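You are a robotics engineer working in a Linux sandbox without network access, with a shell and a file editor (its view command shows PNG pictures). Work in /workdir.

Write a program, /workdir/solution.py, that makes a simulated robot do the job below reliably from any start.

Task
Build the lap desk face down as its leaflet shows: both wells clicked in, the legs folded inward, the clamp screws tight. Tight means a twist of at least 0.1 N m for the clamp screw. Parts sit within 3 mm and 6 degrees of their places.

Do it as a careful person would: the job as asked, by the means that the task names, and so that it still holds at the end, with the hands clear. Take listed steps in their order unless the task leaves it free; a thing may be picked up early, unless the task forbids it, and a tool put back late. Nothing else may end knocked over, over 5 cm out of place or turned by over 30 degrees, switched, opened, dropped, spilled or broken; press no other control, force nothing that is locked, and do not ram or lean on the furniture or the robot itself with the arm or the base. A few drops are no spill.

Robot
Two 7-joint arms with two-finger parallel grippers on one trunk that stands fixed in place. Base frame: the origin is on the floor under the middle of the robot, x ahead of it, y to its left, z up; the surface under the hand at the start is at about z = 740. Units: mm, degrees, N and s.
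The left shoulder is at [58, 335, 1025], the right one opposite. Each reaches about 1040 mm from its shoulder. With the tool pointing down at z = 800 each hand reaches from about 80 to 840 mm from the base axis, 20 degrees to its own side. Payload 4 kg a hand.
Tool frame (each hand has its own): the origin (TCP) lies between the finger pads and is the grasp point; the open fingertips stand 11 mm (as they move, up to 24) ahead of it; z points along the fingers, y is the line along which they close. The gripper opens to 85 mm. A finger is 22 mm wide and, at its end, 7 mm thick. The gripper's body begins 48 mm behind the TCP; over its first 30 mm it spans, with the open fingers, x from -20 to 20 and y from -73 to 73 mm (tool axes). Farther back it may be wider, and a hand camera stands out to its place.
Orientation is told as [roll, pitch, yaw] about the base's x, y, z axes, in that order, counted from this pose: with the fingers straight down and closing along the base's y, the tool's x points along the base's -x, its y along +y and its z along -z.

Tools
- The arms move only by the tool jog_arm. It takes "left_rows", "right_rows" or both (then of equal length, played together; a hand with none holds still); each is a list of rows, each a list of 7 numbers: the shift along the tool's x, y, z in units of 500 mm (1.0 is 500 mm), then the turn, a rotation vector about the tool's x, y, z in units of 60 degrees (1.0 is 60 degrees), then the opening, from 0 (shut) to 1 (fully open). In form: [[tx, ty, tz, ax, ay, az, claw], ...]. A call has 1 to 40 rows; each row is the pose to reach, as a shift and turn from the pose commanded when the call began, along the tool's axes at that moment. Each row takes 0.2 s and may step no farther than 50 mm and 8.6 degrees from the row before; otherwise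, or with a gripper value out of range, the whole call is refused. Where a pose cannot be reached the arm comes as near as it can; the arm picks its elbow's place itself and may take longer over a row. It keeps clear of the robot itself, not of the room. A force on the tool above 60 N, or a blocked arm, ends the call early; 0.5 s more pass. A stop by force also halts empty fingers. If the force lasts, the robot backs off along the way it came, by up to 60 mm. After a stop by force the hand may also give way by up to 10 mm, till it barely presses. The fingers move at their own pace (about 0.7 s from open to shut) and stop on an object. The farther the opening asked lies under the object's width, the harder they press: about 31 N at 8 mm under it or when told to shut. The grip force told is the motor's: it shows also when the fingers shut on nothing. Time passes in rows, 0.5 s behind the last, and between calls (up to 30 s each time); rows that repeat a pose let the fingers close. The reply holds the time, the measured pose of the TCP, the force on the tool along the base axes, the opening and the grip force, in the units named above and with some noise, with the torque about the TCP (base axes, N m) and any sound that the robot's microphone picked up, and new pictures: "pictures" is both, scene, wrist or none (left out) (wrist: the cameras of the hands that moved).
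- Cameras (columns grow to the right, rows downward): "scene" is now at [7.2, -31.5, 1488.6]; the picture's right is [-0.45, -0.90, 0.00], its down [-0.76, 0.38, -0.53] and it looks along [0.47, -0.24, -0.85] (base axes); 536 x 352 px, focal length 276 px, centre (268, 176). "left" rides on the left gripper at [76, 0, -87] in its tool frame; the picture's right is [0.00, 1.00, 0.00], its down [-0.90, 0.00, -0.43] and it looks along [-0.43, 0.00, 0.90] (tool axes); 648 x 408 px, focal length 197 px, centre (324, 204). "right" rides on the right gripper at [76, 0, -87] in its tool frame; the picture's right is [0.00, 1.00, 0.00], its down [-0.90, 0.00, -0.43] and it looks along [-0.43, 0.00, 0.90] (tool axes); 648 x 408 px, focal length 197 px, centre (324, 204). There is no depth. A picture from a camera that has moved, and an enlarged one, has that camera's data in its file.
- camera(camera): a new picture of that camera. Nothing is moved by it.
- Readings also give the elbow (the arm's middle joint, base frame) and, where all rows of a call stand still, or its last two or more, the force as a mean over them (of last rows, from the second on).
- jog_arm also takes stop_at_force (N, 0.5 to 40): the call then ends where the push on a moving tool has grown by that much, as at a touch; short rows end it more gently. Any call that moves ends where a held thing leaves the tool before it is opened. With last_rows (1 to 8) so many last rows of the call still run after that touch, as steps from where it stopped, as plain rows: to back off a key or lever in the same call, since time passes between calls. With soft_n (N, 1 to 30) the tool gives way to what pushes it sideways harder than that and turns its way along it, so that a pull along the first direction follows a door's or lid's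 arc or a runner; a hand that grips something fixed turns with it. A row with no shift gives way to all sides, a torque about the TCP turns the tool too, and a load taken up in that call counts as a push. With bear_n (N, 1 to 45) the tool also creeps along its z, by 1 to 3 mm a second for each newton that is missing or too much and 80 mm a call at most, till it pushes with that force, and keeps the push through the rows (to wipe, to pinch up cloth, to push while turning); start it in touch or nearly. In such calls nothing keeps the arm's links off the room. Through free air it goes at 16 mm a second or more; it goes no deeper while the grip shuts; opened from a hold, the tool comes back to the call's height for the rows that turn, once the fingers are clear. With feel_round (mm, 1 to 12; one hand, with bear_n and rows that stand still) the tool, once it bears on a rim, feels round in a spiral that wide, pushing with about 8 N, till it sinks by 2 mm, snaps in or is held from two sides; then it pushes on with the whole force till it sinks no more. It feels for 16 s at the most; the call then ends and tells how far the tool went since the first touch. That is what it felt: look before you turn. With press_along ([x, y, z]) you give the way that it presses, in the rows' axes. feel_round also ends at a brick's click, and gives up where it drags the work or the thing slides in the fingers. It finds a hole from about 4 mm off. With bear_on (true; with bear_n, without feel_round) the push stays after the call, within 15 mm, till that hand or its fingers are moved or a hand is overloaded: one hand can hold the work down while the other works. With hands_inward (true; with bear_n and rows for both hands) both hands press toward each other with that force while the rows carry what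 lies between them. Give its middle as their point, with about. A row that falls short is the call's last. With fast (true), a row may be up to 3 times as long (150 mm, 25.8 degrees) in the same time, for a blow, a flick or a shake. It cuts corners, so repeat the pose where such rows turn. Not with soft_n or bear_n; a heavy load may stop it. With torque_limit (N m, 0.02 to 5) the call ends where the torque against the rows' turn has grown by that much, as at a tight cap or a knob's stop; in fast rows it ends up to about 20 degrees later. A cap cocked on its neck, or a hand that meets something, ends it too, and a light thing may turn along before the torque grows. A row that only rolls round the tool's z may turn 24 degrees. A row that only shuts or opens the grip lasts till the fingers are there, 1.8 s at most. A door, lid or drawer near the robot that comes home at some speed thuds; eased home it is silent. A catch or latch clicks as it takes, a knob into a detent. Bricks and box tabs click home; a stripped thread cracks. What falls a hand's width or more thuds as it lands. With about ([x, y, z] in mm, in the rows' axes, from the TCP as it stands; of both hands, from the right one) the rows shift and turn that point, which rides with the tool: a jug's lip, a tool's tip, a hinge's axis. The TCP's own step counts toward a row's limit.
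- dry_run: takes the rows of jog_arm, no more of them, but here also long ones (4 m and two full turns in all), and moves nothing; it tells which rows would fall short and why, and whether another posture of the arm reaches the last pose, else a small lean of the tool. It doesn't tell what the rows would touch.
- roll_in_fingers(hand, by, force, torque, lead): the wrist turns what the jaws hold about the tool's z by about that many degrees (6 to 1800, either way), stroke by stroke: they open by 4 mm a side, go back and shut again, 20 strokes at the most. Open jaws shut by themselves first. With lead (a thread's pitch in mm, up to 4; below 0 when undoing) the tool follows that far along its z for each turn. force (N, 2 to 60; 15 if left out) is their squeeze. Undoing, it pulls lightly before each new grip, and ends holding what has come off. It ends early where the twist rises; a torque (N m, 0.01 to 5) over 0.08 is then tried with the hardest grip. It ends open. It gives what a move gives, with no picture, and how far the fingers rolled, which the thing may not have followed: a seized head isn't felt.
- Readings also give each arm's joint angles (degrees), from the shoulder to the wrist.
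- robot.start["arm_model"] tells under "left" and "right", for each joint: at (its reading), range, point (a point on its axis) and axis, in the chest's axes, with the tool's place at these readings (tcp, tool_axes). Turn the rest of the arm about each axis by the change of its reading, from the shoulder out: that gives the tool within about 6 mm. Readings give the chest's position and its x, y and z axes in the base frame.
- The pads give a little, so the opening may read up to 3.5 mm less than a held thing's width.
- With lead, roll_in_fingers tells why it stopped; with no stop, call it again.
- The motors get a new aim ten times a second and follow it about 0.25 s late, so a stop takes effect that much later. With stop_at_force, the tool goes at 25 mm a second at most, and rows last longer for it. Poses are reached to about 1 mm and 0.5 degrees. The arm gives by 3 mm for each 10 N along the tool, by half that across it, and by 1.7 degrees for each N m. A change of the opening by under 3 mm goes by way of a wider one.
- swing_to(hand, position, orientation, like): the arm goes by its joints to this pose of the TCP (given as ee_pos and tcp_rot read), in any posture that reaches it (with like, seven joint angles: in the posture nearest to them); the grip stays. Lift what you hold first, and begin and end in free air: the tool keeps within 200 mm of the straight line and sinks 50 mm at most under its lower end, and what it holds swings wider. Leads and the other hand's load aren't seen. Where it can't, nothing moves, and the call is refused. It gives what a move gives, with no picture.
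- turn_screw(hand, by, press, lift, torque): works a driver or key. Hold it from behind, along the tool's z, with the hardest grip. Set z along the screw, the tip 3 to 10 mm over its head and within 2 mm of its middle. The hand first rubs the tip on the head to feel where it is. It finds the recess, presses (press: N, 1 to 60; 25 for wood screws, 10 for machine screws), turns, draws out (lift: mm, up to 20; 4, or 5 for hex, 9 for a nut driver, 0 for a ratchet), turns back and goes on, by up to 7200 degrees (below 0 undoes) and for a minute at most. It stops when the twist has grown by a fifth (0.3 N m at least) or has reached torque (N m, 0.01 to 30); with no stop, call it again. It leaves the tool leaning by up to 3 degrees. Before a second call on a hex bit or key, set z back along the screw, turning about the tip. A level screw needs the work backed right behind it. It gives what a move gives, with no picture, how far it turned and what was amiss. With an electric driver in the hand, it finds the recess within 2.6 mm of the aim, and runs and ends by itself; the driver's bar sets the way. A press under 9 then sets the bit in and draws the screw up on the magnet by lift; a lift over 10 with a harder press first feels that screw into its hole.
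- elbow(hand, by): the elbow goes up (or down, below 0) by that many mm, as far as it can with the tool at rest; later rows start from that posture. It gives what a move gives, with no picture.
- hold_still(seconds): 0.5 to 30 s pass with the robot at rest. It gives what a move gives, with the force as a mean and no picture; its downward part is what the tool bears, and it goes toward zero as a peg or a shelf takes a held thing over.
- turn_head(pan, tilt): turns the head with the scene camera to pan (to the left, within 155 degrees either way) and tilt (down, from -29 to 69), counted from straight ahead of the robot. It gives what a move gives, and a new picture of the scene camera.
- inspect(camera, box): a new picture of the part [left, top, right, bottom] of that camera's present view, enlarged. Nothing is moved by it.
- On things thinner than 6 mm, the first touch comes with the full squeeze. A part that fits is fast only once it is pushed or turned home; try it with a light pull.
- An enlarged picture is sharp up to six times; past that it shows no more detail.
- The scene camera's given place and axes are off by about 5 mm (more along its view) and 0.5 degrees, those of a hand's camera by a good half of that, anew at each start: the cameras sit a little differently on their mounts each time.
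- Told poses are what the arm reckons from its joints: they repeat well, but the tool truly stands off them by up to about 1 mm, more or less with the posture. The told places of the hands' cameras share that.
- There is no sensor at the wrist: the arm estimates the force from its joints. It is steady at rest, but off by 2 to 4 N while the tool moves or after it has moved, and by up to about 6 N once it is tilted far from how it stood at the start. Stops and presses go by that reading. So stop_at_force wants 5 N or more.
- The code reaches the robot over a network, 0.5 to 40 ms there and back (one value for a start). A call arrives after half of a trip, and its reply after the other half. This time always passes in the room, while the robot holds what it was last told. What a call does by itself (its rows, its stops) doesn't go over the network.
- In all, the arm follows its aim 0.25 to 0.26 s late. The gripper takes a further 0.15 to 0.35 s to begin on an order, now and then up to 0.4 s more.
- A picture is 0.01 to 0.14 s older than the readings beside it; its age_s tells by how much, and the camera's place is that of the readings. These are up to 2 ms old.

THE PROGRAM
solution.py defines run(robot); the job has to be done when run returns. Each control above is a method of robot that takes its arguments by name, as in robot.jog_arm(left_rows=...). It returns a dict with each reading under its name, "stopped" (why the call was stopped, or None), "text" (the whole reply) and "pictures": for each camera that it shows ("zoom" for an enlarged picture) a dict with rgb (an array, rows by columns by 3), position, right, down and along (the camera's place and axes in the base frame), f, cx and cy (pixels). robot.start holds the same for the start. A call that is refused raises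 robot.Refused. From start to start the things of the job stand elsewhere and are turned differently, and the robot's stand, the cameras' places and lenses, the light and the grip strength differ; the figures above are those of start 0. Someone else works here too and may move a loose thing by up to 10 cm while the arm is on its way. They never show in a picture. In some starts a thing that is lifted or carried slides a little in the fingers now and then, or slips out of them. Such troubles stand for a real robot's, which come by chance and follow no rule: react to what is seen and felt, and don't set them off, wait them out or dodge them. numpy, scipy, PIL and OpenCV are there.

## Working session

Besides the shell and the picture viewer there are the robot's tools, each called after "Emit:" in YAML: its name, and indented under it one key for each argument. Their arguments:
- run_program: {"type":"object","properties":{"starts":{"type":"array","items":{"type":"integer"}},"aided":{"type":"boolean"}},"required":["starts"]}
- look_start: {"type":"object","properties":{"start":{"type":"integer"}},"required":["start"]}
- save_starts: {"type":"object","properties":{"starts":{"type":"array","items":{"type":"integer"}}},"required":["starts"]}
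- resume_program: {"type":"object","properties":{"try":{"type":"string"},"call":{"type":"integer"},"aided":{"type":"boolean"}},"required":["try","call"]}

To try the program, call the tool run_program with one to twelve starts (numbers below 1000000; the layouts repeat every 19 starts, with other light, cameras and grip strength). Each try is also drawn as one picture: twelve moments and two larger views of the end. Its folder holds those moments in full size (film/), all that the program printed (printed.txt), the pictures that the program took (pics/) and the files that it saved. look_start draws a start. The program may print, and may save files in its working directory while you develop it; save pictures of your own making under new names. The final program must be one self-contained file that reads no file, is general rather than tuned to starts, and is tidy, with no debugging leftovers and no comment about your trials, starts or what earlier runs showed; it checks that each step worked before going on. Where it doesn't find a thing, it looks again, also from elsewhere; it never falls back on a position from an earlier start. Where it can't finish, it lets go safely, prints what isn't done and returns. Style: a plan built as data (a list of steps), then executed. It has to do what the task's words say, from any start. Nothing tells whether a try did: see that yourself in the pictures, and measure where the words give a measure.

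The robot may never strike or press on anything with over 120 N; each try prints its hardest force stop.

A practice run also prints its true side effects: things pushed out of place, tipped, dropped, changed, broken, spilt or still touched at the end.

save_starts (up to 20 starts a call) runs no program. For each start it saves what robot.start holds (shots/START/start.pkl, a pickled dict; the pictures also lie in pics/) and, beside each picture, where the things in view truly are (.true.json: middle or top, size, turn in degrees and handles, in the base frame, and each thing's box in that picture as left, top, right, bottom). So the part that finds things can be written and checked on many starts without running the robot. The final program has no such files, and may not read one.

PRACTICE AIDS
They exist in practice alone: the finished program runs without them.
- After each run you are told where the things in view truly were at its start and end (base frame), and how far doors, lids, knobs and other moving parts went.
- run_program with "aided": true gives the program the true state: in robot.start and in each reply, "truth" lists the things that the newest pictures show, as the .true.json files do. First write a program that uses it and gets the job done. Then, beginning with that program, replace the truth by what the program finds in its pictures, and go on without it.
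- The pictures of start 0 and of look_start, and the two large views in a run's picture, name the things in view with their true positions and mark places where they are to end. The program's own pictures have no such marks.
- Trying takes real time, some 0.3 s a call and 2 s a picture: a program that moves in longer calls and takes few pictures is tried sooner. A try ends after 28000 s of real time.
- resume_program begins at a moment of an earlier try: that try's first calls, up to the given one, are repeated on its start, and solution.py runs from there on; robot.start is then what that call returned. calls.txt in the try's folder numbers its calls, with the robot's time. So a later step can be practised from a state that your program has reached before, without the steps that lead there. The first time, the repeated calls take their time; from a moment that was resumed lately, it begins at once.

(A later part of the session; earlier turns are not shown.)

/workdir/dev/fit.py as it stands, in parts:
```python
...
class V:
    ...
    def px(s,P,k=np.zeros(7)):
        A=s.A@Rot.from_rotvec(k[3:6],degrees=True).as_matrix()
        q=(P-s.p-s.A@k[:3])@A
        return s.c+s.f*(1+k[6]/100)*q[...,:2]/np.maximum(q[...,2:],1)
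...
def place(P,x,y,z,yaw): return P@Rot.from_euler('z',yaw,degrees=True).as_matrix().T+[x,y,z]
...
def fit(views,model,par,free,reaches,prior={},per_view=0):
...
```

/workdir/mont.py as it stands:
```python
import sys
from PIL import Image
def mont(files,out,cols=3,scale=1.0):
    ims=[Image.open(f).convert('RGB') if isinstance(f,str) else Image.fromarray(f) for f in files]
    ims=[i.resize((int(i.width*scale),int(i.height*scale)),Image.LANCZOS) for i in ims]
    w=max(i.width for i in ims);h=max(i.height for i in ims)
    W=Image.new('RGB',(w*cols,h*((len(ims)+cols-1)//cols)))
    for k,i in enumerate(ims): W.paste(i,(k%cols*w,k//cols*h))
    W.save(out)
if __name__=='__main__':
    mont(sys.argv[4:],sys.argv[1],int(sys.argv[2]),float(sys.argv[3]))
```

View /workdir/v/a.png

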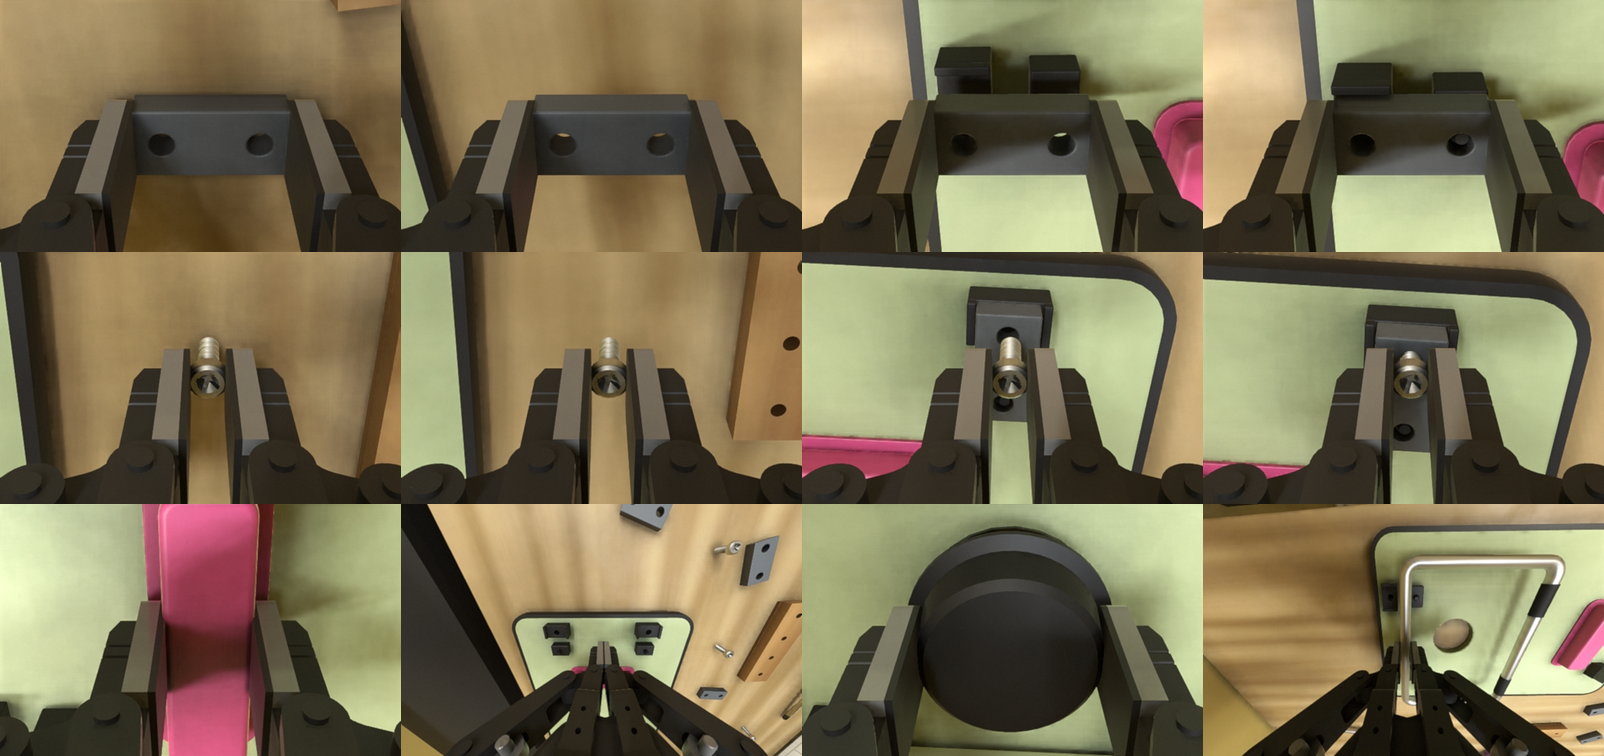

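```bash
cd /workdir; cat > t.py <<'E'
import glob
exec(open('dev/fit.py').read())
vs=pickle.load(open('runs/024_start19/views.pkl','rb'))
print({t['name']:(t['size'],t['foot_top_z']) for k in vs for t in vs[k]['truth']})
k=np.array([-1.5,.7,1,0,0,0,0])
def rect(f,c,yaw,hx,hy,sc):
    v=V(f);x,y=np.meshgrid(np.arange(-hx,hx,1/sc),np.arange(-hy,hy,1/sc))
    uv=v.px(place(np.stack([x,y,0*x],-1),*c,yaw),k).astype('f4');im=cv2.remap(v.rgb,uv[...,0],uv[...,1],cv2.INTER_CUBIC)
    for a in range(-hx,hx,10):
        for b in range(-hy,hy,10): im[(b+hy)*sc,(a+hx)*sc]=255;im[(b+hy)*sc+1,(a+hx)*sc]=255
    return im
from mont import mont
ims=[]
for f in ['004_start0/l0','004_start0/l1','005_start0/leg0','005_start0/leg1']:
    d=pickle.load(open(f'runs/{f}.pkl','rb'));t=min([t for t in d['truth'] if 'folding' in t['name']],key=lambda t:np.linalg.norm(t['centre']-d['tcp']));print(t,d['tcp'],d['f'])
    ims.append(rect(f'runs/{f}.pkl',t['centre'],t['yaw']+90,100,80,4))
mont(ims[:1]+ims[2:3],'v/a.png',2)
E
python3 t.py;python3 mont.py v/b.png 3 .8 runs/005_start0/sc{0,1,2}.png
```

```text
{'desk board': ([340.0, 220.0, 30.0], [740.0, 770.0]), 'folding leg': ([130.0, 174.0, 10.0], [740.0, 750.0]), 'leg clamp': ([40.0, 20.0, 9.0], [740.0, 749.0]), 'clamp screw': ([11.0, 11.0, 21.0], [740.0, 761.0]), 'pen well': ([56.0, 56.0, 27.0], [740.0, 767.0]), 'crayon well': ([32.0, 92.0, 25.0], [740.0, 765.0]), 'bangle': ([63.0, 61.0, 14.0], [740.0, 754.0]), 'carrying bar': ([148.0, 28.0, 12.0], [740.0, 752.0]), 'screw holder': ([120.0, 32.0, 13.0], [740.0, 753.0]), 'assembly screwdriver': ([204.0, 34.0, 31.0], [740.0, 771.0])}
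{'name': 'folding leg', 'centre': [612.0, -414.0, 745.0], 'size': [130.0, 174.0, 10.0], 'yaw': -103.0, 'tilt': 0, 'foot_top_z': [740.0, 750.0]} [ 600.6 -350.   829. ] 197.4
{'name': 'folding leg', 'centre': [335.0, -434.0, 745.0], 'size': [130.0, 174.0, 10.0], 'yaw': -115.0, 'tilt': 0, 'foot_top_z': [740.0, 750.0]} [ 334.9 -349.7  830.7] 197.4
{'name': 'folding leg', 'centre': [612.0, -414.0, 745.0], 'size': [130.0, 174.0, 10.0], 'yaw': -103.0, 'tilt': 0, 'foot_top_z': [740.0, 750.0]} [ 612.3 -383.7  831. ] 319.7
{'name': 'folding leg', 'centre': [612.0, -414.0, 745.0], 'size': [130.0, 174.0, 10.0], 'yaw': -103.0, 'tilt': 0, 'foot_top_z': [740.0, 750.0]} [ 612.1 -384.1  880.8] 319.7
```

View /workdir/v/a.png

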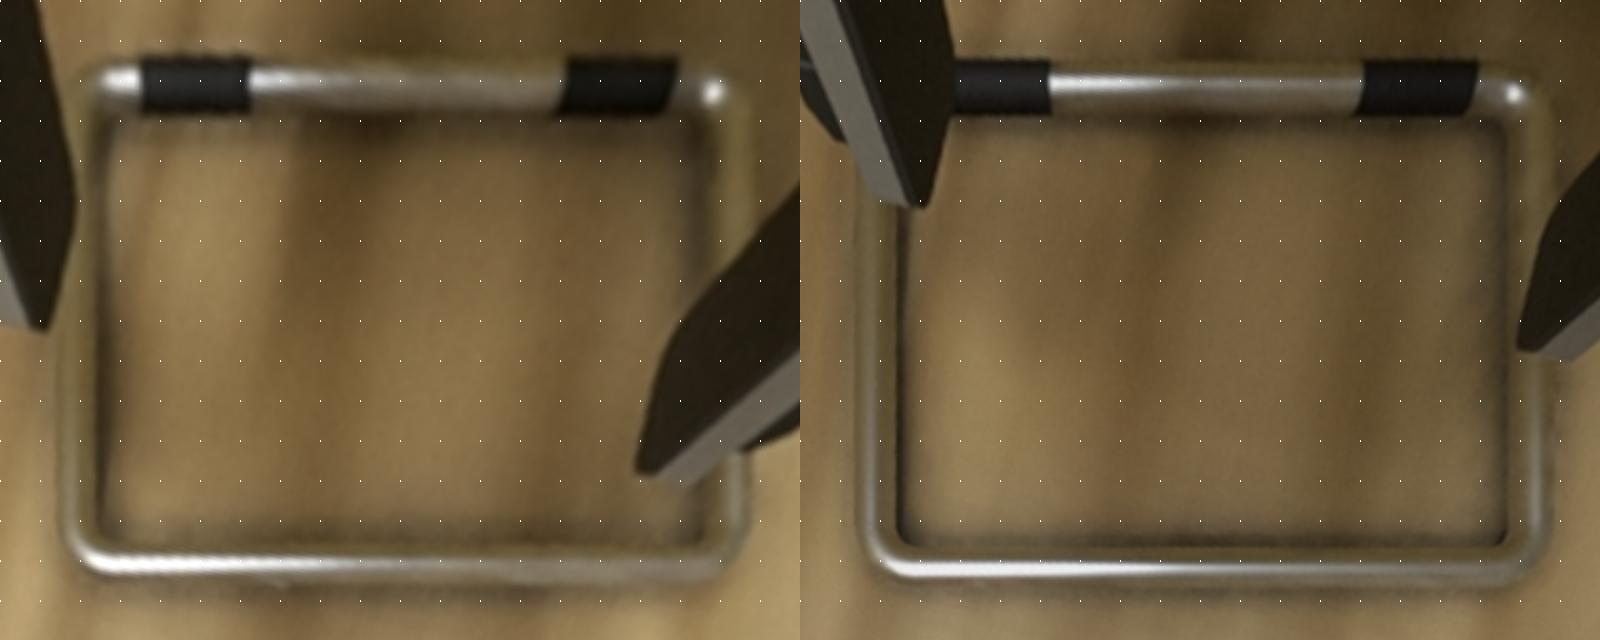

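View /workdir/v/b.png

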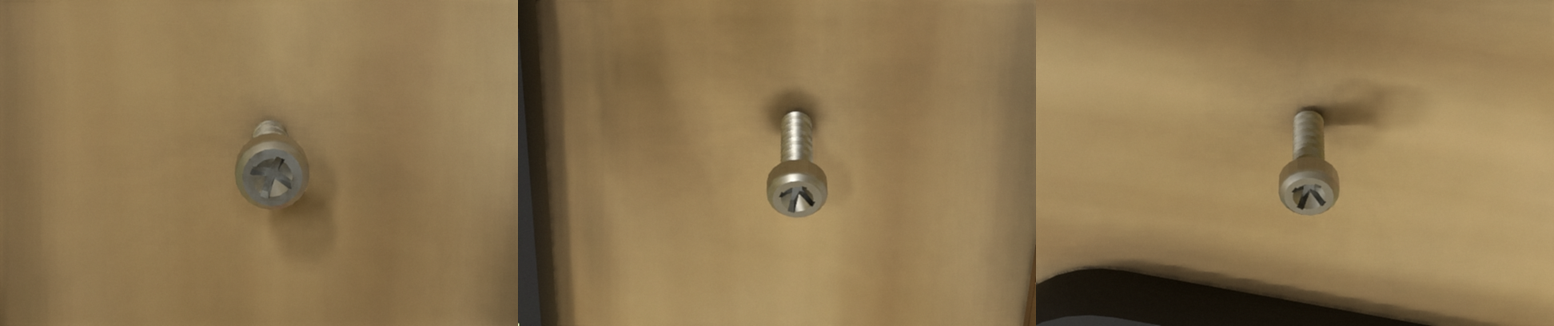

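```bash
cd /workdir; grep -h grip runs/007_start0/printed.txt | grep -v '/0\.[0-9]' | grep -o 'g[0-9.]*/[0-9.]*' | tr '\n' ' '; grep -h grip runs/006_start0/printed.txt | grep -v '/0\.[0-9]' | grep -o 'g[0-9.]*/[0-9.]*' | tr '\n' ' '
mkdir -p src; cat > src/a_geom.py <<'E'
"""Builds the lap desk face down: wells, legs, clamps, screws.

The head camera finds the parts. The hand cameras, calibrated on the board, measure each
part before it is gripped, again in the fingers, and once more in its place.
Units are mm, degrees and N. A pose is a 4 x 4 matrix.
"""
import itertools
from dataclasses import dataclass, field

import cv2
import numpy as np
from scipy import ndimage
from scipy.spatial.transform import Rotation

TABLE = 740.0
WORK_AREA = np.array([[190.0, -570.0], [880.0, 340.0]])


class Trouble(Exception):
    """A step did not go as planned."""


# ------------------------------------------------------------------------------- geometry

def pose(x=0.0, y=0.0, z=0.0, yaw=0.0, pitch=0.0, roll=0.0):
    T = np.eye(4)
    T[:3, :3] = Rotation.from_euler("xyz", [roll, pitch, yaw], degrees=True).as_matrix()
    T[:3, 3] = x, y, z
    return T


def shifted(T, x=0.0, y=0.0, z=0.0):
    T = T.copy()
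    T[:3, 3] += x, y, z
    return T


def apply(T, points):
    return np.asarray(points, float) @ T[:3, :3].T + T[:3, 3]


def wrap(angle, period=360.0):
    return (angle + period / 2) % period - period / 2


def turn_between(A, B):
    """The rotation vector from pose A to pose B, in A's axes."""
    return Rotation.from_matrix(A[:3, :3].T @ B[:3, :3]).as_rotvec(degrees=True)


def apart(A, B):
    """The distance and the angle between two poses."""
    return norm(A[:3, 3] - B[:3, 3]), norm(turn_between(A, B))


def prism(a, b, r, *levels, x=0.0, y=0.0):
    """A rectangle of half sides a, b and corner radius r round (x, y), at each level."""
    arc = np.linspace(0, np.pi / 2, 1 if r == 0 else int(3 + 2 * r ** 0.5))
    return np.array([(x + sx * (a - r) + r * np.cos(t), y + sy * (b - r) + r * np.sin(t), z)
                     for k, (sx, sy) in enumerate([(1, 1), (-1, 1), (-1, -1), (1, -1)])
                     for t in arc + k * np.pi / 2 for z in levels])


def lathe(*rings, x=0.0, y=0.0):
    """An upright round body, given as (radius, level) pairs."""
    return np.vstack([prism(r, r, r, z, x=x, y=y) for r, z in rings])


def rod(start, end, r, z):
    """A level round bar."""
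    dx, dy = np.subtract(end, start)
    along = pose(*start, z, yaw=np.degrees(np.arctan2(dy, dx)), pitch=90)
    return apply(along, lathe((r, 0), (r, np.hypot(dx, dy))))


def disc(radius):
    return cv2.getStructuringElement(cv2.MORPH_ELLIPSE, (2 * int(radius) + 1,) * 2)


norm, inv = np.linalg.norm, np.linalg.inv
DOWN = pose(pitch=180)


E
cat > src/b_parts.py <<'E'
# ---------------------------------------------------------------------------------- parts

@dataclass(eq=False)
class Kind:
    """A sort of part. Its frame has the origin under its middle, as it stands in the desk."""
    name: str
    solids: list                                # convex bodies that make up its outline
    tone: str                                   # how it stands out from the table
    period: float                               # it looks the same after this turn (0: any)
    count: int = 1
    marks: list = field(default_factory=list)   # outlines seen within it

    def __post_init__(self):
        self.points = np.vstack(self.solids)
        self.height = self.points[:, 2].max()
        self.radius = norm(self.points[:, :2], axis=1).max()
        self.outlines = [self.solids] + self.marks

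    def middle(self, T):
        return apply(T, (0, 0, self.height / 2))


def bearing(end, side):
    """The pair of blocks, with peg and cheeks, that takes a leg's hinge bar."""
    y = 52 * side
    return [prism(7.13, 10.43, 0, 12, 21.9, x=127.3 * end, y=y),
            lathe((3, 21.9), (3, 29.5), x=127.4 * end, y=y),
            prism(7.7, 13.47, 0, 12, 21.9, x=153.4 * end, y=y),
            *(prism(7.7, 1.43, 0, 12, 25.15, x=153.4 * end, y=y + d) for d in (-12.04, 12.04))]


def leg_bars():
    bend = np.radians([0, 30, 60, 90])
    path = [(sx * 52 + 8 * np.cos(t), sy * 74 + 8 * np.sin(t))
            for k, (sx, sy) in enumerate([(1, 1), (-1, 1), (-1, -1), (1, -1)])
            for t in bend + k * np.pi / 2]
    return [rod(a, b, 5, 5) for a, b in zip(path, path[1:] + path[:1])]


CORNERS = list(itertools.product((1, -1), repeat=2))
RUBBER_FEET = [rod((60, 38 * side), (60, 66 * side), 5.4, 5) for side in (1, -1)]
BOARD_HOLES = [lathe((24.35, 12), x=77.4), prism(12.3, 42.2, 6.3, 12, x=-78)]

BOARD = Kind("board", [prism(166.2, 106.3, 18, 12)], "green", 360,
             marks=[BOARD_HOLES] + [bearing(*corner) for corner in CORNERS])
PEN_WELL = Kind("pen well", [lathe((21.8, 0), (23.1, 1.5), (23.1, 9)),
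                             lathe((28, 8.8), (28, 10.8)),
                             lathe((23, 10), (23, 25), (21.5, 26.5))], "dark", 0)
CRAYON_WELL = Kind("crayon well", [prism(12, 42, 6, 1, 9.5), prism(16, 46, 10, 9.2, 10.4),
                                   np.vstack([prism(11.6, 41.5, 5.6, 10),
                                              prism(10.6, 40.5, 4.7, 23.7)])], "pink", 180)
LEG = Kind("leg", leg_bars(), "busy", 360, 2, [RUBBER_FEET])
CLAMP = Kind("clamp", [prism(20, 10, 0, 0, 8.6)], "dark", 180, 4,
             [[lathe((3.45, 8.6), x=x) for x in (-12.6, 12.6)]])
SCREW = Kind("screw", [lathe((2.5, 0), (3, 0.6), (3, 16)),
                       lathe((5.5, 16), (5.5, 19.8), (4.9, 20.6))], "busy", 0, 4,
             [[lathe((3.45, 20.6))]])


E
cat > src/c_vision.py <<'E'
# --------------------------------------------------------------------------------- vision

def camera_pose(picture):
    T = pose(*picture["position"])
    axes = np.transpose([picture["right"], picture["down"], picture["along"]])
    T[:3, :3] = Rotation.from_matrix(axes).as_matrix()
    return T


def project(picture, camera, points):
    q = apply(inv(camera), points)
    centre = np.array([picture["cx"], picture["cy"]]) - 0.5
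    return centre + picture["f"] * q[..., :2] / np.maximum(q[..., 2:], 1)


class View:
    """Pictures redrawn as seen straight down from their camera's place, `scale` px to a mm."""

    def __init__(self, pictures, camera, low, high, level, scale):
        self.camera, self.eye = camera, camera[:3, 3]
        self.low, self.level, self.scale = np.asarray(low, float), level, scale
        columns, rows = ((high - self.low) * scale).astype(int)
        plane = self.point(np.dstack(np.meshgrid(np.arange(columns), np.arange(rows))), level)
        self.rgb = np.zeros((rows, columns, 3), np.float32)
        weight = np.zeros((rows, columns), np.float32)
        for picture in pictures:
            uv = project(picture, camera, plane).astype(np.float32)
            size = np.array(picture["rgb"].shape[1::-1], np.float32)
            inset = np.minimum(uv, size - 1 - uv).min(axis=2).clip(1e-3, 30)
            self.rgb += inset[..., None] * cv2.remap(
                np.float32(picture["rgb"]), uv, None, cv2.INTER_CUBIC,
                borderMode=cv2.BORDER_REPLICATE).clip(0, 255)
            weight += inset
        self.rgb /= weight[..., None]
        self.seen = np.uint8(weight > 2)
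        self.tones = {}

    def px(self, points):
        spread = (self.eye[2] - self.level) / np.maximum(self.eye[2] - points[..., 2:], 5)
        return (self.eye[:2] + (points[..., :2] - self.eye[:2]) * spread - self.low) * self.scale

    def point(self, uv, z):
        ray = np.asarray(uv) / self.scale + self.low - self.eye[:2]
        xy = self.eye[:2] + ray * (self.eye[2] - z) / (self.eye[2] - self.level)
        return np.concatenate([xy, np.full_like(xy[..., :1], z)], axis=-1)

    def cover(self, solids, T, margin=0.0):
        """The pixels that solids at pose T take up."""
        mask = np.zeros_like(self.seen)
        for solid in solids:
            fill(mask, self.px(apply(T, solid)))
        return cv2.dilate(mask, disc(margin * self.scale)) > 0

    def tone(self, name):
        """From 0 to 1, how far each pixel is dark, pink, green, white or busy with edges."""
        if not self.tones:
            seen = self.seen > 0
            rgb = cv2.GaussianBlur(self.rgb, (0, 0), 0.8 * max(1, self.scale)) + 8
            red, green, blue = np.moveaxis(np.log(rgb), 2, 0)
            warm, cool = (c - green - np.median((c - green)[seen]) for c in (red, blue))
            shade = np.percentile(red[seen], 60) - red
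            slope = norm(np.gradient(red + green + blue), axis=0) * self.scale / 3
            grain = np.median(slope[seen])
            self.tones = dict(dark=(shade - 0.25) / 0.2 * (warm < 0.2), pink=(warm - 0.3) / 0.2,
                              green=np.minimum((-warm - 0.12) / 0.08, (0.26 - cool) / 0.1)
                              * (shade < 0.35),
                              white=np.minimum((cool - 0.18) / 0.1, (-warm - 0.05) / 0.05),
                              wood=(0.2 - np.hypot(warm, cool)) / 0.1,
                              busy=(slope - 1.5 * grain - 0.005) / 0.03)
        return np.float32(self.tones[name].clip(0, 1) * self.seen)


def fill(mask, uv):
    hull = cv2.convexHull(np.float32(uv.clip(-2e4, 2e4)))
    cv2.fillConvexPoly(mask, np.int32(hull * 16), 1, shift=4)


def silhouette(view, solids, T):
    """Points of the solids that lie on their joint outline, and its normals in the view."""
    hulls = []
    for solid in solids:
        uv = view.px(apply(T, solid))
        order = cv2.convexHull(np.float32(uv), returnPoints=False)[:, 0]
        side = np.roll(uv[order], -1, axis=0) - uv[order]
        length = norm(side, axis=1)
        order, side, length = (a[length > 1e-2] for a in (order, side, length))
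        hulls.append((solid[order], uv[order], side[:, ::-1] * [1, -1] / length[:, None], length))
    points, normals = [], []
    for corners, uv, normal, length in hulls:
        run = np.r_[0, np.cumsum(length)]
        at = np.interp(np.arange(1, run[-1], 3), run, np.arange(len(run)))
        k = at.astype(int)
        spots = corners[k] + (np.roll(corners, -1, axis=0) - corners)[k] * (at - k)[:, None]
        outside = view.px(apply(T, spots)) + normal[k]
        free = np.ones(len(k), bool)
        for _, other, out, _ in hulls:
            if other is not uv:
                free &= (outside @ out.T - (other * out).sum(axis=1)).max(axis=1) > 0
        points.append(spots[free])
        normals.append(normal[k][free])
    return np.vstack(points), np.vstack(normals)


def sample(image, uv):
    return cv2.remap(image, np.float32(uv), None, cv2.INTER_LINEAR)


def find_edges(view, outlines, T, reach, open_to_view):
    """For each visible outline point: the point, its normal, the nearby edge and its clarity."""
    points, normals = map(np.vstack, zip(*(silhouette(view, s, T) for s in outlines)))
    uv = view.px(apply(T, points))
    beside = uv[:, None] + normals[:, None] * np.array([[-2], [2]])
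    shown = sample(open_to_view, beside).min(axis=1) > 0
    points, normals, uv = points[shown], normals[shown], uv[shown]
    if not len(points):
        return points, normals, uv, np.zeros(0)
    reach = max(2.0, reach * view.scale)
    steps = np.arange(-reach - 3, reach + 3.1, 0.5)
    line = uv[:, None] + normals[:, None] * steps[:, None]
    along = (normals[:, ::-1] * [1, -1])[:, None]
    profile = sum(sample(view.rgb, line + k * along) for k in (-1.5, -0.5, 0.5, 1.5)) / 4
    slope = 2 * norm(ndimage.gaussian_filter1d(profile, 1.6, axis=1, order=1), axis=2)
    peak = (slope >= np.roll(slope, 1, 1)) & (slope >= np.roll(slope, -1, 1))
    peak &= (abs(steps) <= reach) & (sample(open_to_view, line) > 0)
    merit = peak * np.sqrt(slope) * np.exp(-(steps / reach) ** 2)
    row, k = np.arange(len(uv)), merit.argmax(axis=1)
    a, b, c = (slope[row, k + d] for d in (-1, 0, 1))
    offset = steps[k] + 0.25 * (a - c) / np.minimum(a - 2 * b + c, -1e-6) * peak[row, k]
    clarity = ((b - 2) / (2 + 0.06 * profile[row, k].mean(axis=1))).clip(0, 1) * peak[row, k]
    return points, normals, uv + normals * offset[:, None], clarity


def fit(views, outlines, place, spread, reaches, hidden=()):
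    """Lays the outlines at place(x, view) onto the views' edges.

    `spread` is how far each number of x is expected to be from 0, `hidden` lists
    (solids, pose) that stand in the way. Gives x and the share of the outline that was found.
    """
    spread = np.asarray(spread, float)
    free = np.flatnonzero(spread)
    x = np.zeros(len(spread))
    masks = [view.seen.copy() for view in views]
    for view, mask in zip(views, masks):
        for solids, T in hidden:
            mask[view.cover(solids, T, 1.2)] = 0
    for reach in reaches:
        edges = [find_edges(v, outlines, place(x, v), reach, m) for v, m in zip(views, masks)]
        clarity = np.concatenate([e[3] for e in edges])
        if clarity.sum() < 6:
            return x, 0.0
        slack = np.concatenate([np.full(len(e[3]), max(0.7, reach * v.scale / 3))
                                for v, e in zip(views, edges)])

        def misses(x):
            return np.concatenate([((v.px(apply(place(x, v), points)) - uv) * normals).sum(axis=1)
                                   for v, (points, normals, uv, _) in zip(views, edges)])

        miss = misses(x)
        J = np.transpose([(misses(x + 0.01 * np.eye(len(x))[i]) - miss) / 0.01 for i in free])
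        step = np.zeros(len(free))
        for _ in range(6):
            weight = clarity / (1 + ((miss + J @ step) / slack) ** 2) / (3 * slack) ** 2
            step = -np.linalg.solve((J.T * weight) @ J + np.diag(spread[free] ** -2),
                                    (J.T * weight) @ miss + x[free] / spread[free] ** 2)
        x[free] += step
    return x, float(np.mean(clarity * (abs(misses(x)) < 1.6 * slack)))


def refine(views, kind, T, spread, reaches, frame=None, hidden=()):
    """Corrects a part's pose. `spread` holds x, y, z, yaw, pitch, roll in the given frame."""
    frame = pose(*kind.middle(T)) if frame is None else frame
    local = inv(frame) @ T
    x, score = fit(views, kind.outlines, lambda x, _: frame @ pose(*x) @ local,
                   spread, reaches, hidden)
    return frame @ pose(*x) @ local, score


def scan(view, kind, T, span, turn, count=1):
    """The best matches of a part's tone within `span` and `turn` of pose T: (match, pose)."""
    middle = kind.middle(T)
    shrink = min(1.0, (1.5 if kind.radius < 30 else 0.6) / view.scale)
    scale = view.scale * shrink
    tone = cv2.resize(view.tone(kind.tone), None, fx=shrink, fy=shrink,
                      interpolation=cv2.INTER_AREA)
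    centre = view.px(middle)
    half = int(norm(view.px(apply(T, kind.points)) - centre, axis=1).max() * shrink + 16 * scale)
    spot = np.round((centre + 0.5) * shrink - 0.5).astype(int)
    far = int(span * scale)
    side = 2 * (far + half) + 1
    tone = cv2.warpAffine(tone, np.c_[np.eye(2), far + half - spot], (side, side))
    steps = int(np.ceil(turn * max(kind.radius, kind.height / 2) / 280))
    poses, matches = [], []
    for yaw in np.linspace(-turn, turn, 2 * steps + 1):
        poses.append(pose(*middle, yaw=yaw) @ shifted(T, *-middle))
        body = np.zeros((2 * half + 1,) * 2, np.uint8)
        for solid in kind.solids:
            fill(body, (view.px(apply(poses[-1], solid)) - centre) * shrink + half)
        gap = 3 if kind.tone == "busy" else 0
        ring = cv2.dilate(body, disc((gap + 5) * scale)) - cv2.dilate(body, disc(gap * scale))
        kernel = np.float32(body / body.sum() - ring / ring.sum())
        matches.append(cv2.matchTemplate(tone, kernel, cv2.TM_CCORR))
    best, which = np.max(matches, axis=0), np.argmax(matches, axis=0)
    found = []
    for _ in range(count):
        _, match, _, at = cv2.minMaxLoc(best)
        there = view.point((spot + at - far + 0.5) / shrink - 0.5, middle[2])
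        found.append((match, shifted(poses[which[at[::-1]]], *(there - middle))))
        cv2.circle(best, at, int(max(12, 0.8 * kind.radius) * scale), -1, -1)
    return found


def locate(view, kind, T, span, turn):
    """A resting part's pose near T, and how surely it is there, from 0 to 1."""
    match, T = scan(view, kind, T, span, turn)[0]
    T, score = refine([view], kind, T, (4, 4, 0, 8 * (turn > 0), 0, 0), (3, 2, 1, 0.5))
    if kind.period == 360:
        sign, tone = (RUBBER_FEET, "dark") if kind is LEG else (BOARD_HOLES[:1], "green")
        T, other = sorted((T, T @ pose(yaw=180)), reverse=kind is LEG,
                          key=lambda T: view.tone(tone)[view.cover(sign, T)].sum())
    return T, (match, score)


E
cat > t.py <<'E'
import glob,pickle,time,sys
for f in 'a_geom b_parts c_vision'.split(): exec(open(f'src/{f}.py').read())
from mont import mont
NAMES={'desk board':BOARD,'pen well':PEN_WELL,'crayon well':CRAYON_WELL,'folding leg':LEG,'leg clamp':CLAMP,'clamp screw':SCREW}
ims=[]
for f in sorted(glob.glob('runs/02[34]_*/views.pkl')):
    vs=pickle.load(open(f,'rb'));t0=time.time()
    pics=[vs[k] for k in vs if k[0]=='t'];v=View(pics,camera_pose(pics[0]),*WORK_AREA,TABLE+5,1.2)
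    truth={(t['name'],*t['centre']):t for k in vs for t in vs[k]['truth']}.values()
    print(f[5:16],end=' ')
    for name,kind in NAMES.items():
        good=[];bad=[]
        for m,T in scan(v,kind,pose(*WORK_AREA.mean(0),TABLE),460,min(90,kind.period),kind.count+(0 if kind is BOARD else 2 if kind is LEG else 8)):
            if m<.15: continue
            T,s=locate(v,kind,T,8,min(kind.period,600/kind.radius))
            d=min([np.hypot(*(T[:2,3]-t['centre'][:2]))+(abs(wrap(np.degrees(np.arctan2(T[1,0],T[0,0]))-t['yaw'],kind.period)) if kind.period else 0) for t in truth if t['name']==name]+[99])
            (good if d<25 else bad).append(s)
        p=lambda s:s[0]*s[1];F=lambda s:'%2d/%2d'%(s[0]*100,s[1]*100)
        print(kind.name[:3],len(good),F(min(good,key=p,default=(0,0))),F(max(bad,key=p,default=(0,0))),end=' | ')
    print(round(time.time()-t0))
    if len(ims)<6 and f[14:16] in('34','23','26'):
        for ks in (('dark','green','busy'),('wood','pink','white')): ims.append(np.uint8(np.dstack([v.tone(k) for k in ks])*255).transpose(1,0,2)[::-1,::-1].copy())
mont(ims[::2]+ims[1::2],'v/a.png',3,.5)
E
python3 t.py
```

```text
g10.8/30.7 g9.9/30.7 g45.9/30.4 g0.0/25.5 g21.9/31.3 g0.0/21.2 g39.9/30.7 g10.5/30.9 023_start25 boa 1 84/85  0/ 0 | pen 1 52/94 49/27 | cra 1 92/99 47/40 | leg 2 49/46 29/30 | cla 4 81/100 54/53 | scr 4 63/71 63/50 | 3
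023_start34 boa 1 85/82  0/ 0 | pen 1 51/95 41/23 | cra 2 50/49 50/40 | leg 2 44/37 28/31 | cla 4 79/97 60/46 | scr 3 79/71 72/38 | 3
024_start19 boa 1 77/49  0/ 0 | pen 1 54/89 49/30 | cra 2 49/34 50/30 | leg 2 43/45 33/23 | cla 4 80/100 59/38 | scr 4 61/59 63/45 | 3
024_start20 boa 1 84/48  0/ 0 | pen 1 60/97 52/22 | cra 1 90/91 46/46 | leg 2 43/38 29/32 | cla 4 67/48 59/50 | scr 4 77/59 60/45 | 3
024_start21 boa 1 84/99  0/ 0 | pen 1 49/95 55/28 | cra 1 90/98 51/48 | leg 2 43/40 33/25 | cla 4 73/58 58/45 | scr 2 78/60 66/61 | 3
024_start22 boa 1 85/51  0/ 0 | pen 1 53/97 55/28 | cra 1 89/95 46/48 | leg 2 47/36 33/33 | cla 4 59/51 62/45 | scr 4 79/61 61/51 | 4
024_start23 boa 1 78/57  0/ 0 | pen 2 57/46 50/22 | cra 1 90/97 51/50 | leg 2 47/74 30/34 | cla 4 63/100 61/49 | scr 4 68/77 47/54 | 4
024_start26 boa 1 78/60  0/ 0 | pen 1 50/95 42/25 | cra 1 90/94 49/51 | leg 1 49/46 48/51 | cla 4 81/100 59/42 | scr 4 61/65 68/49 | 4
024_start27 boa 1 83/62  0/ 0 | pen 1 51/97 51/24 | cra 2 48/31 48/31 | leg 2 45/38 34/27 | cla 4 80/97 58/49 | scr 2 80/86 68/52 | 4
024_start28 boa 1 84/53  0/ 0 | pen 2 44/52 55/26 | cra 1 91/90 46/43 | leg 2 45/31 36/33 | cla 4 77/90 62/51 | scr 4 70/55 67/43 | 4
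024_start30 boa 1 78/57  0/ 0 | pen 1 44/32 52/22 | cra 2 49/53 50/43 | leg 2 48/43 34/25 | cla 4 68/100 61/45 | scr 4 72/72 67/45 | 5
024_start33 boa 1 86/88  0/ 0 | pen 2 53/33 48/25 | cra 1 92/95 26/23 | leg 2 51/73 31/36 | cla 4 61/100 56/51 | scr 4 75/72 60/43 | 4
024_start35 boa 1 86/69  0/ 0 | pen 1 56/98 55/30 | cra 1 90/69 49/25 | leg 2 45/55 33/22 | cla 4 82/100 59/52 | scr 4 69/54 58/55 | 4
024_start36 boa 1 74/56  0/ 0 | pen 1 52/94 45/28 | cra 2 49/49 50/35 | leg 2 42/52 32/26 | cla 4 79/100 59/46 | scr 4 76/67 65/50 | 4
```

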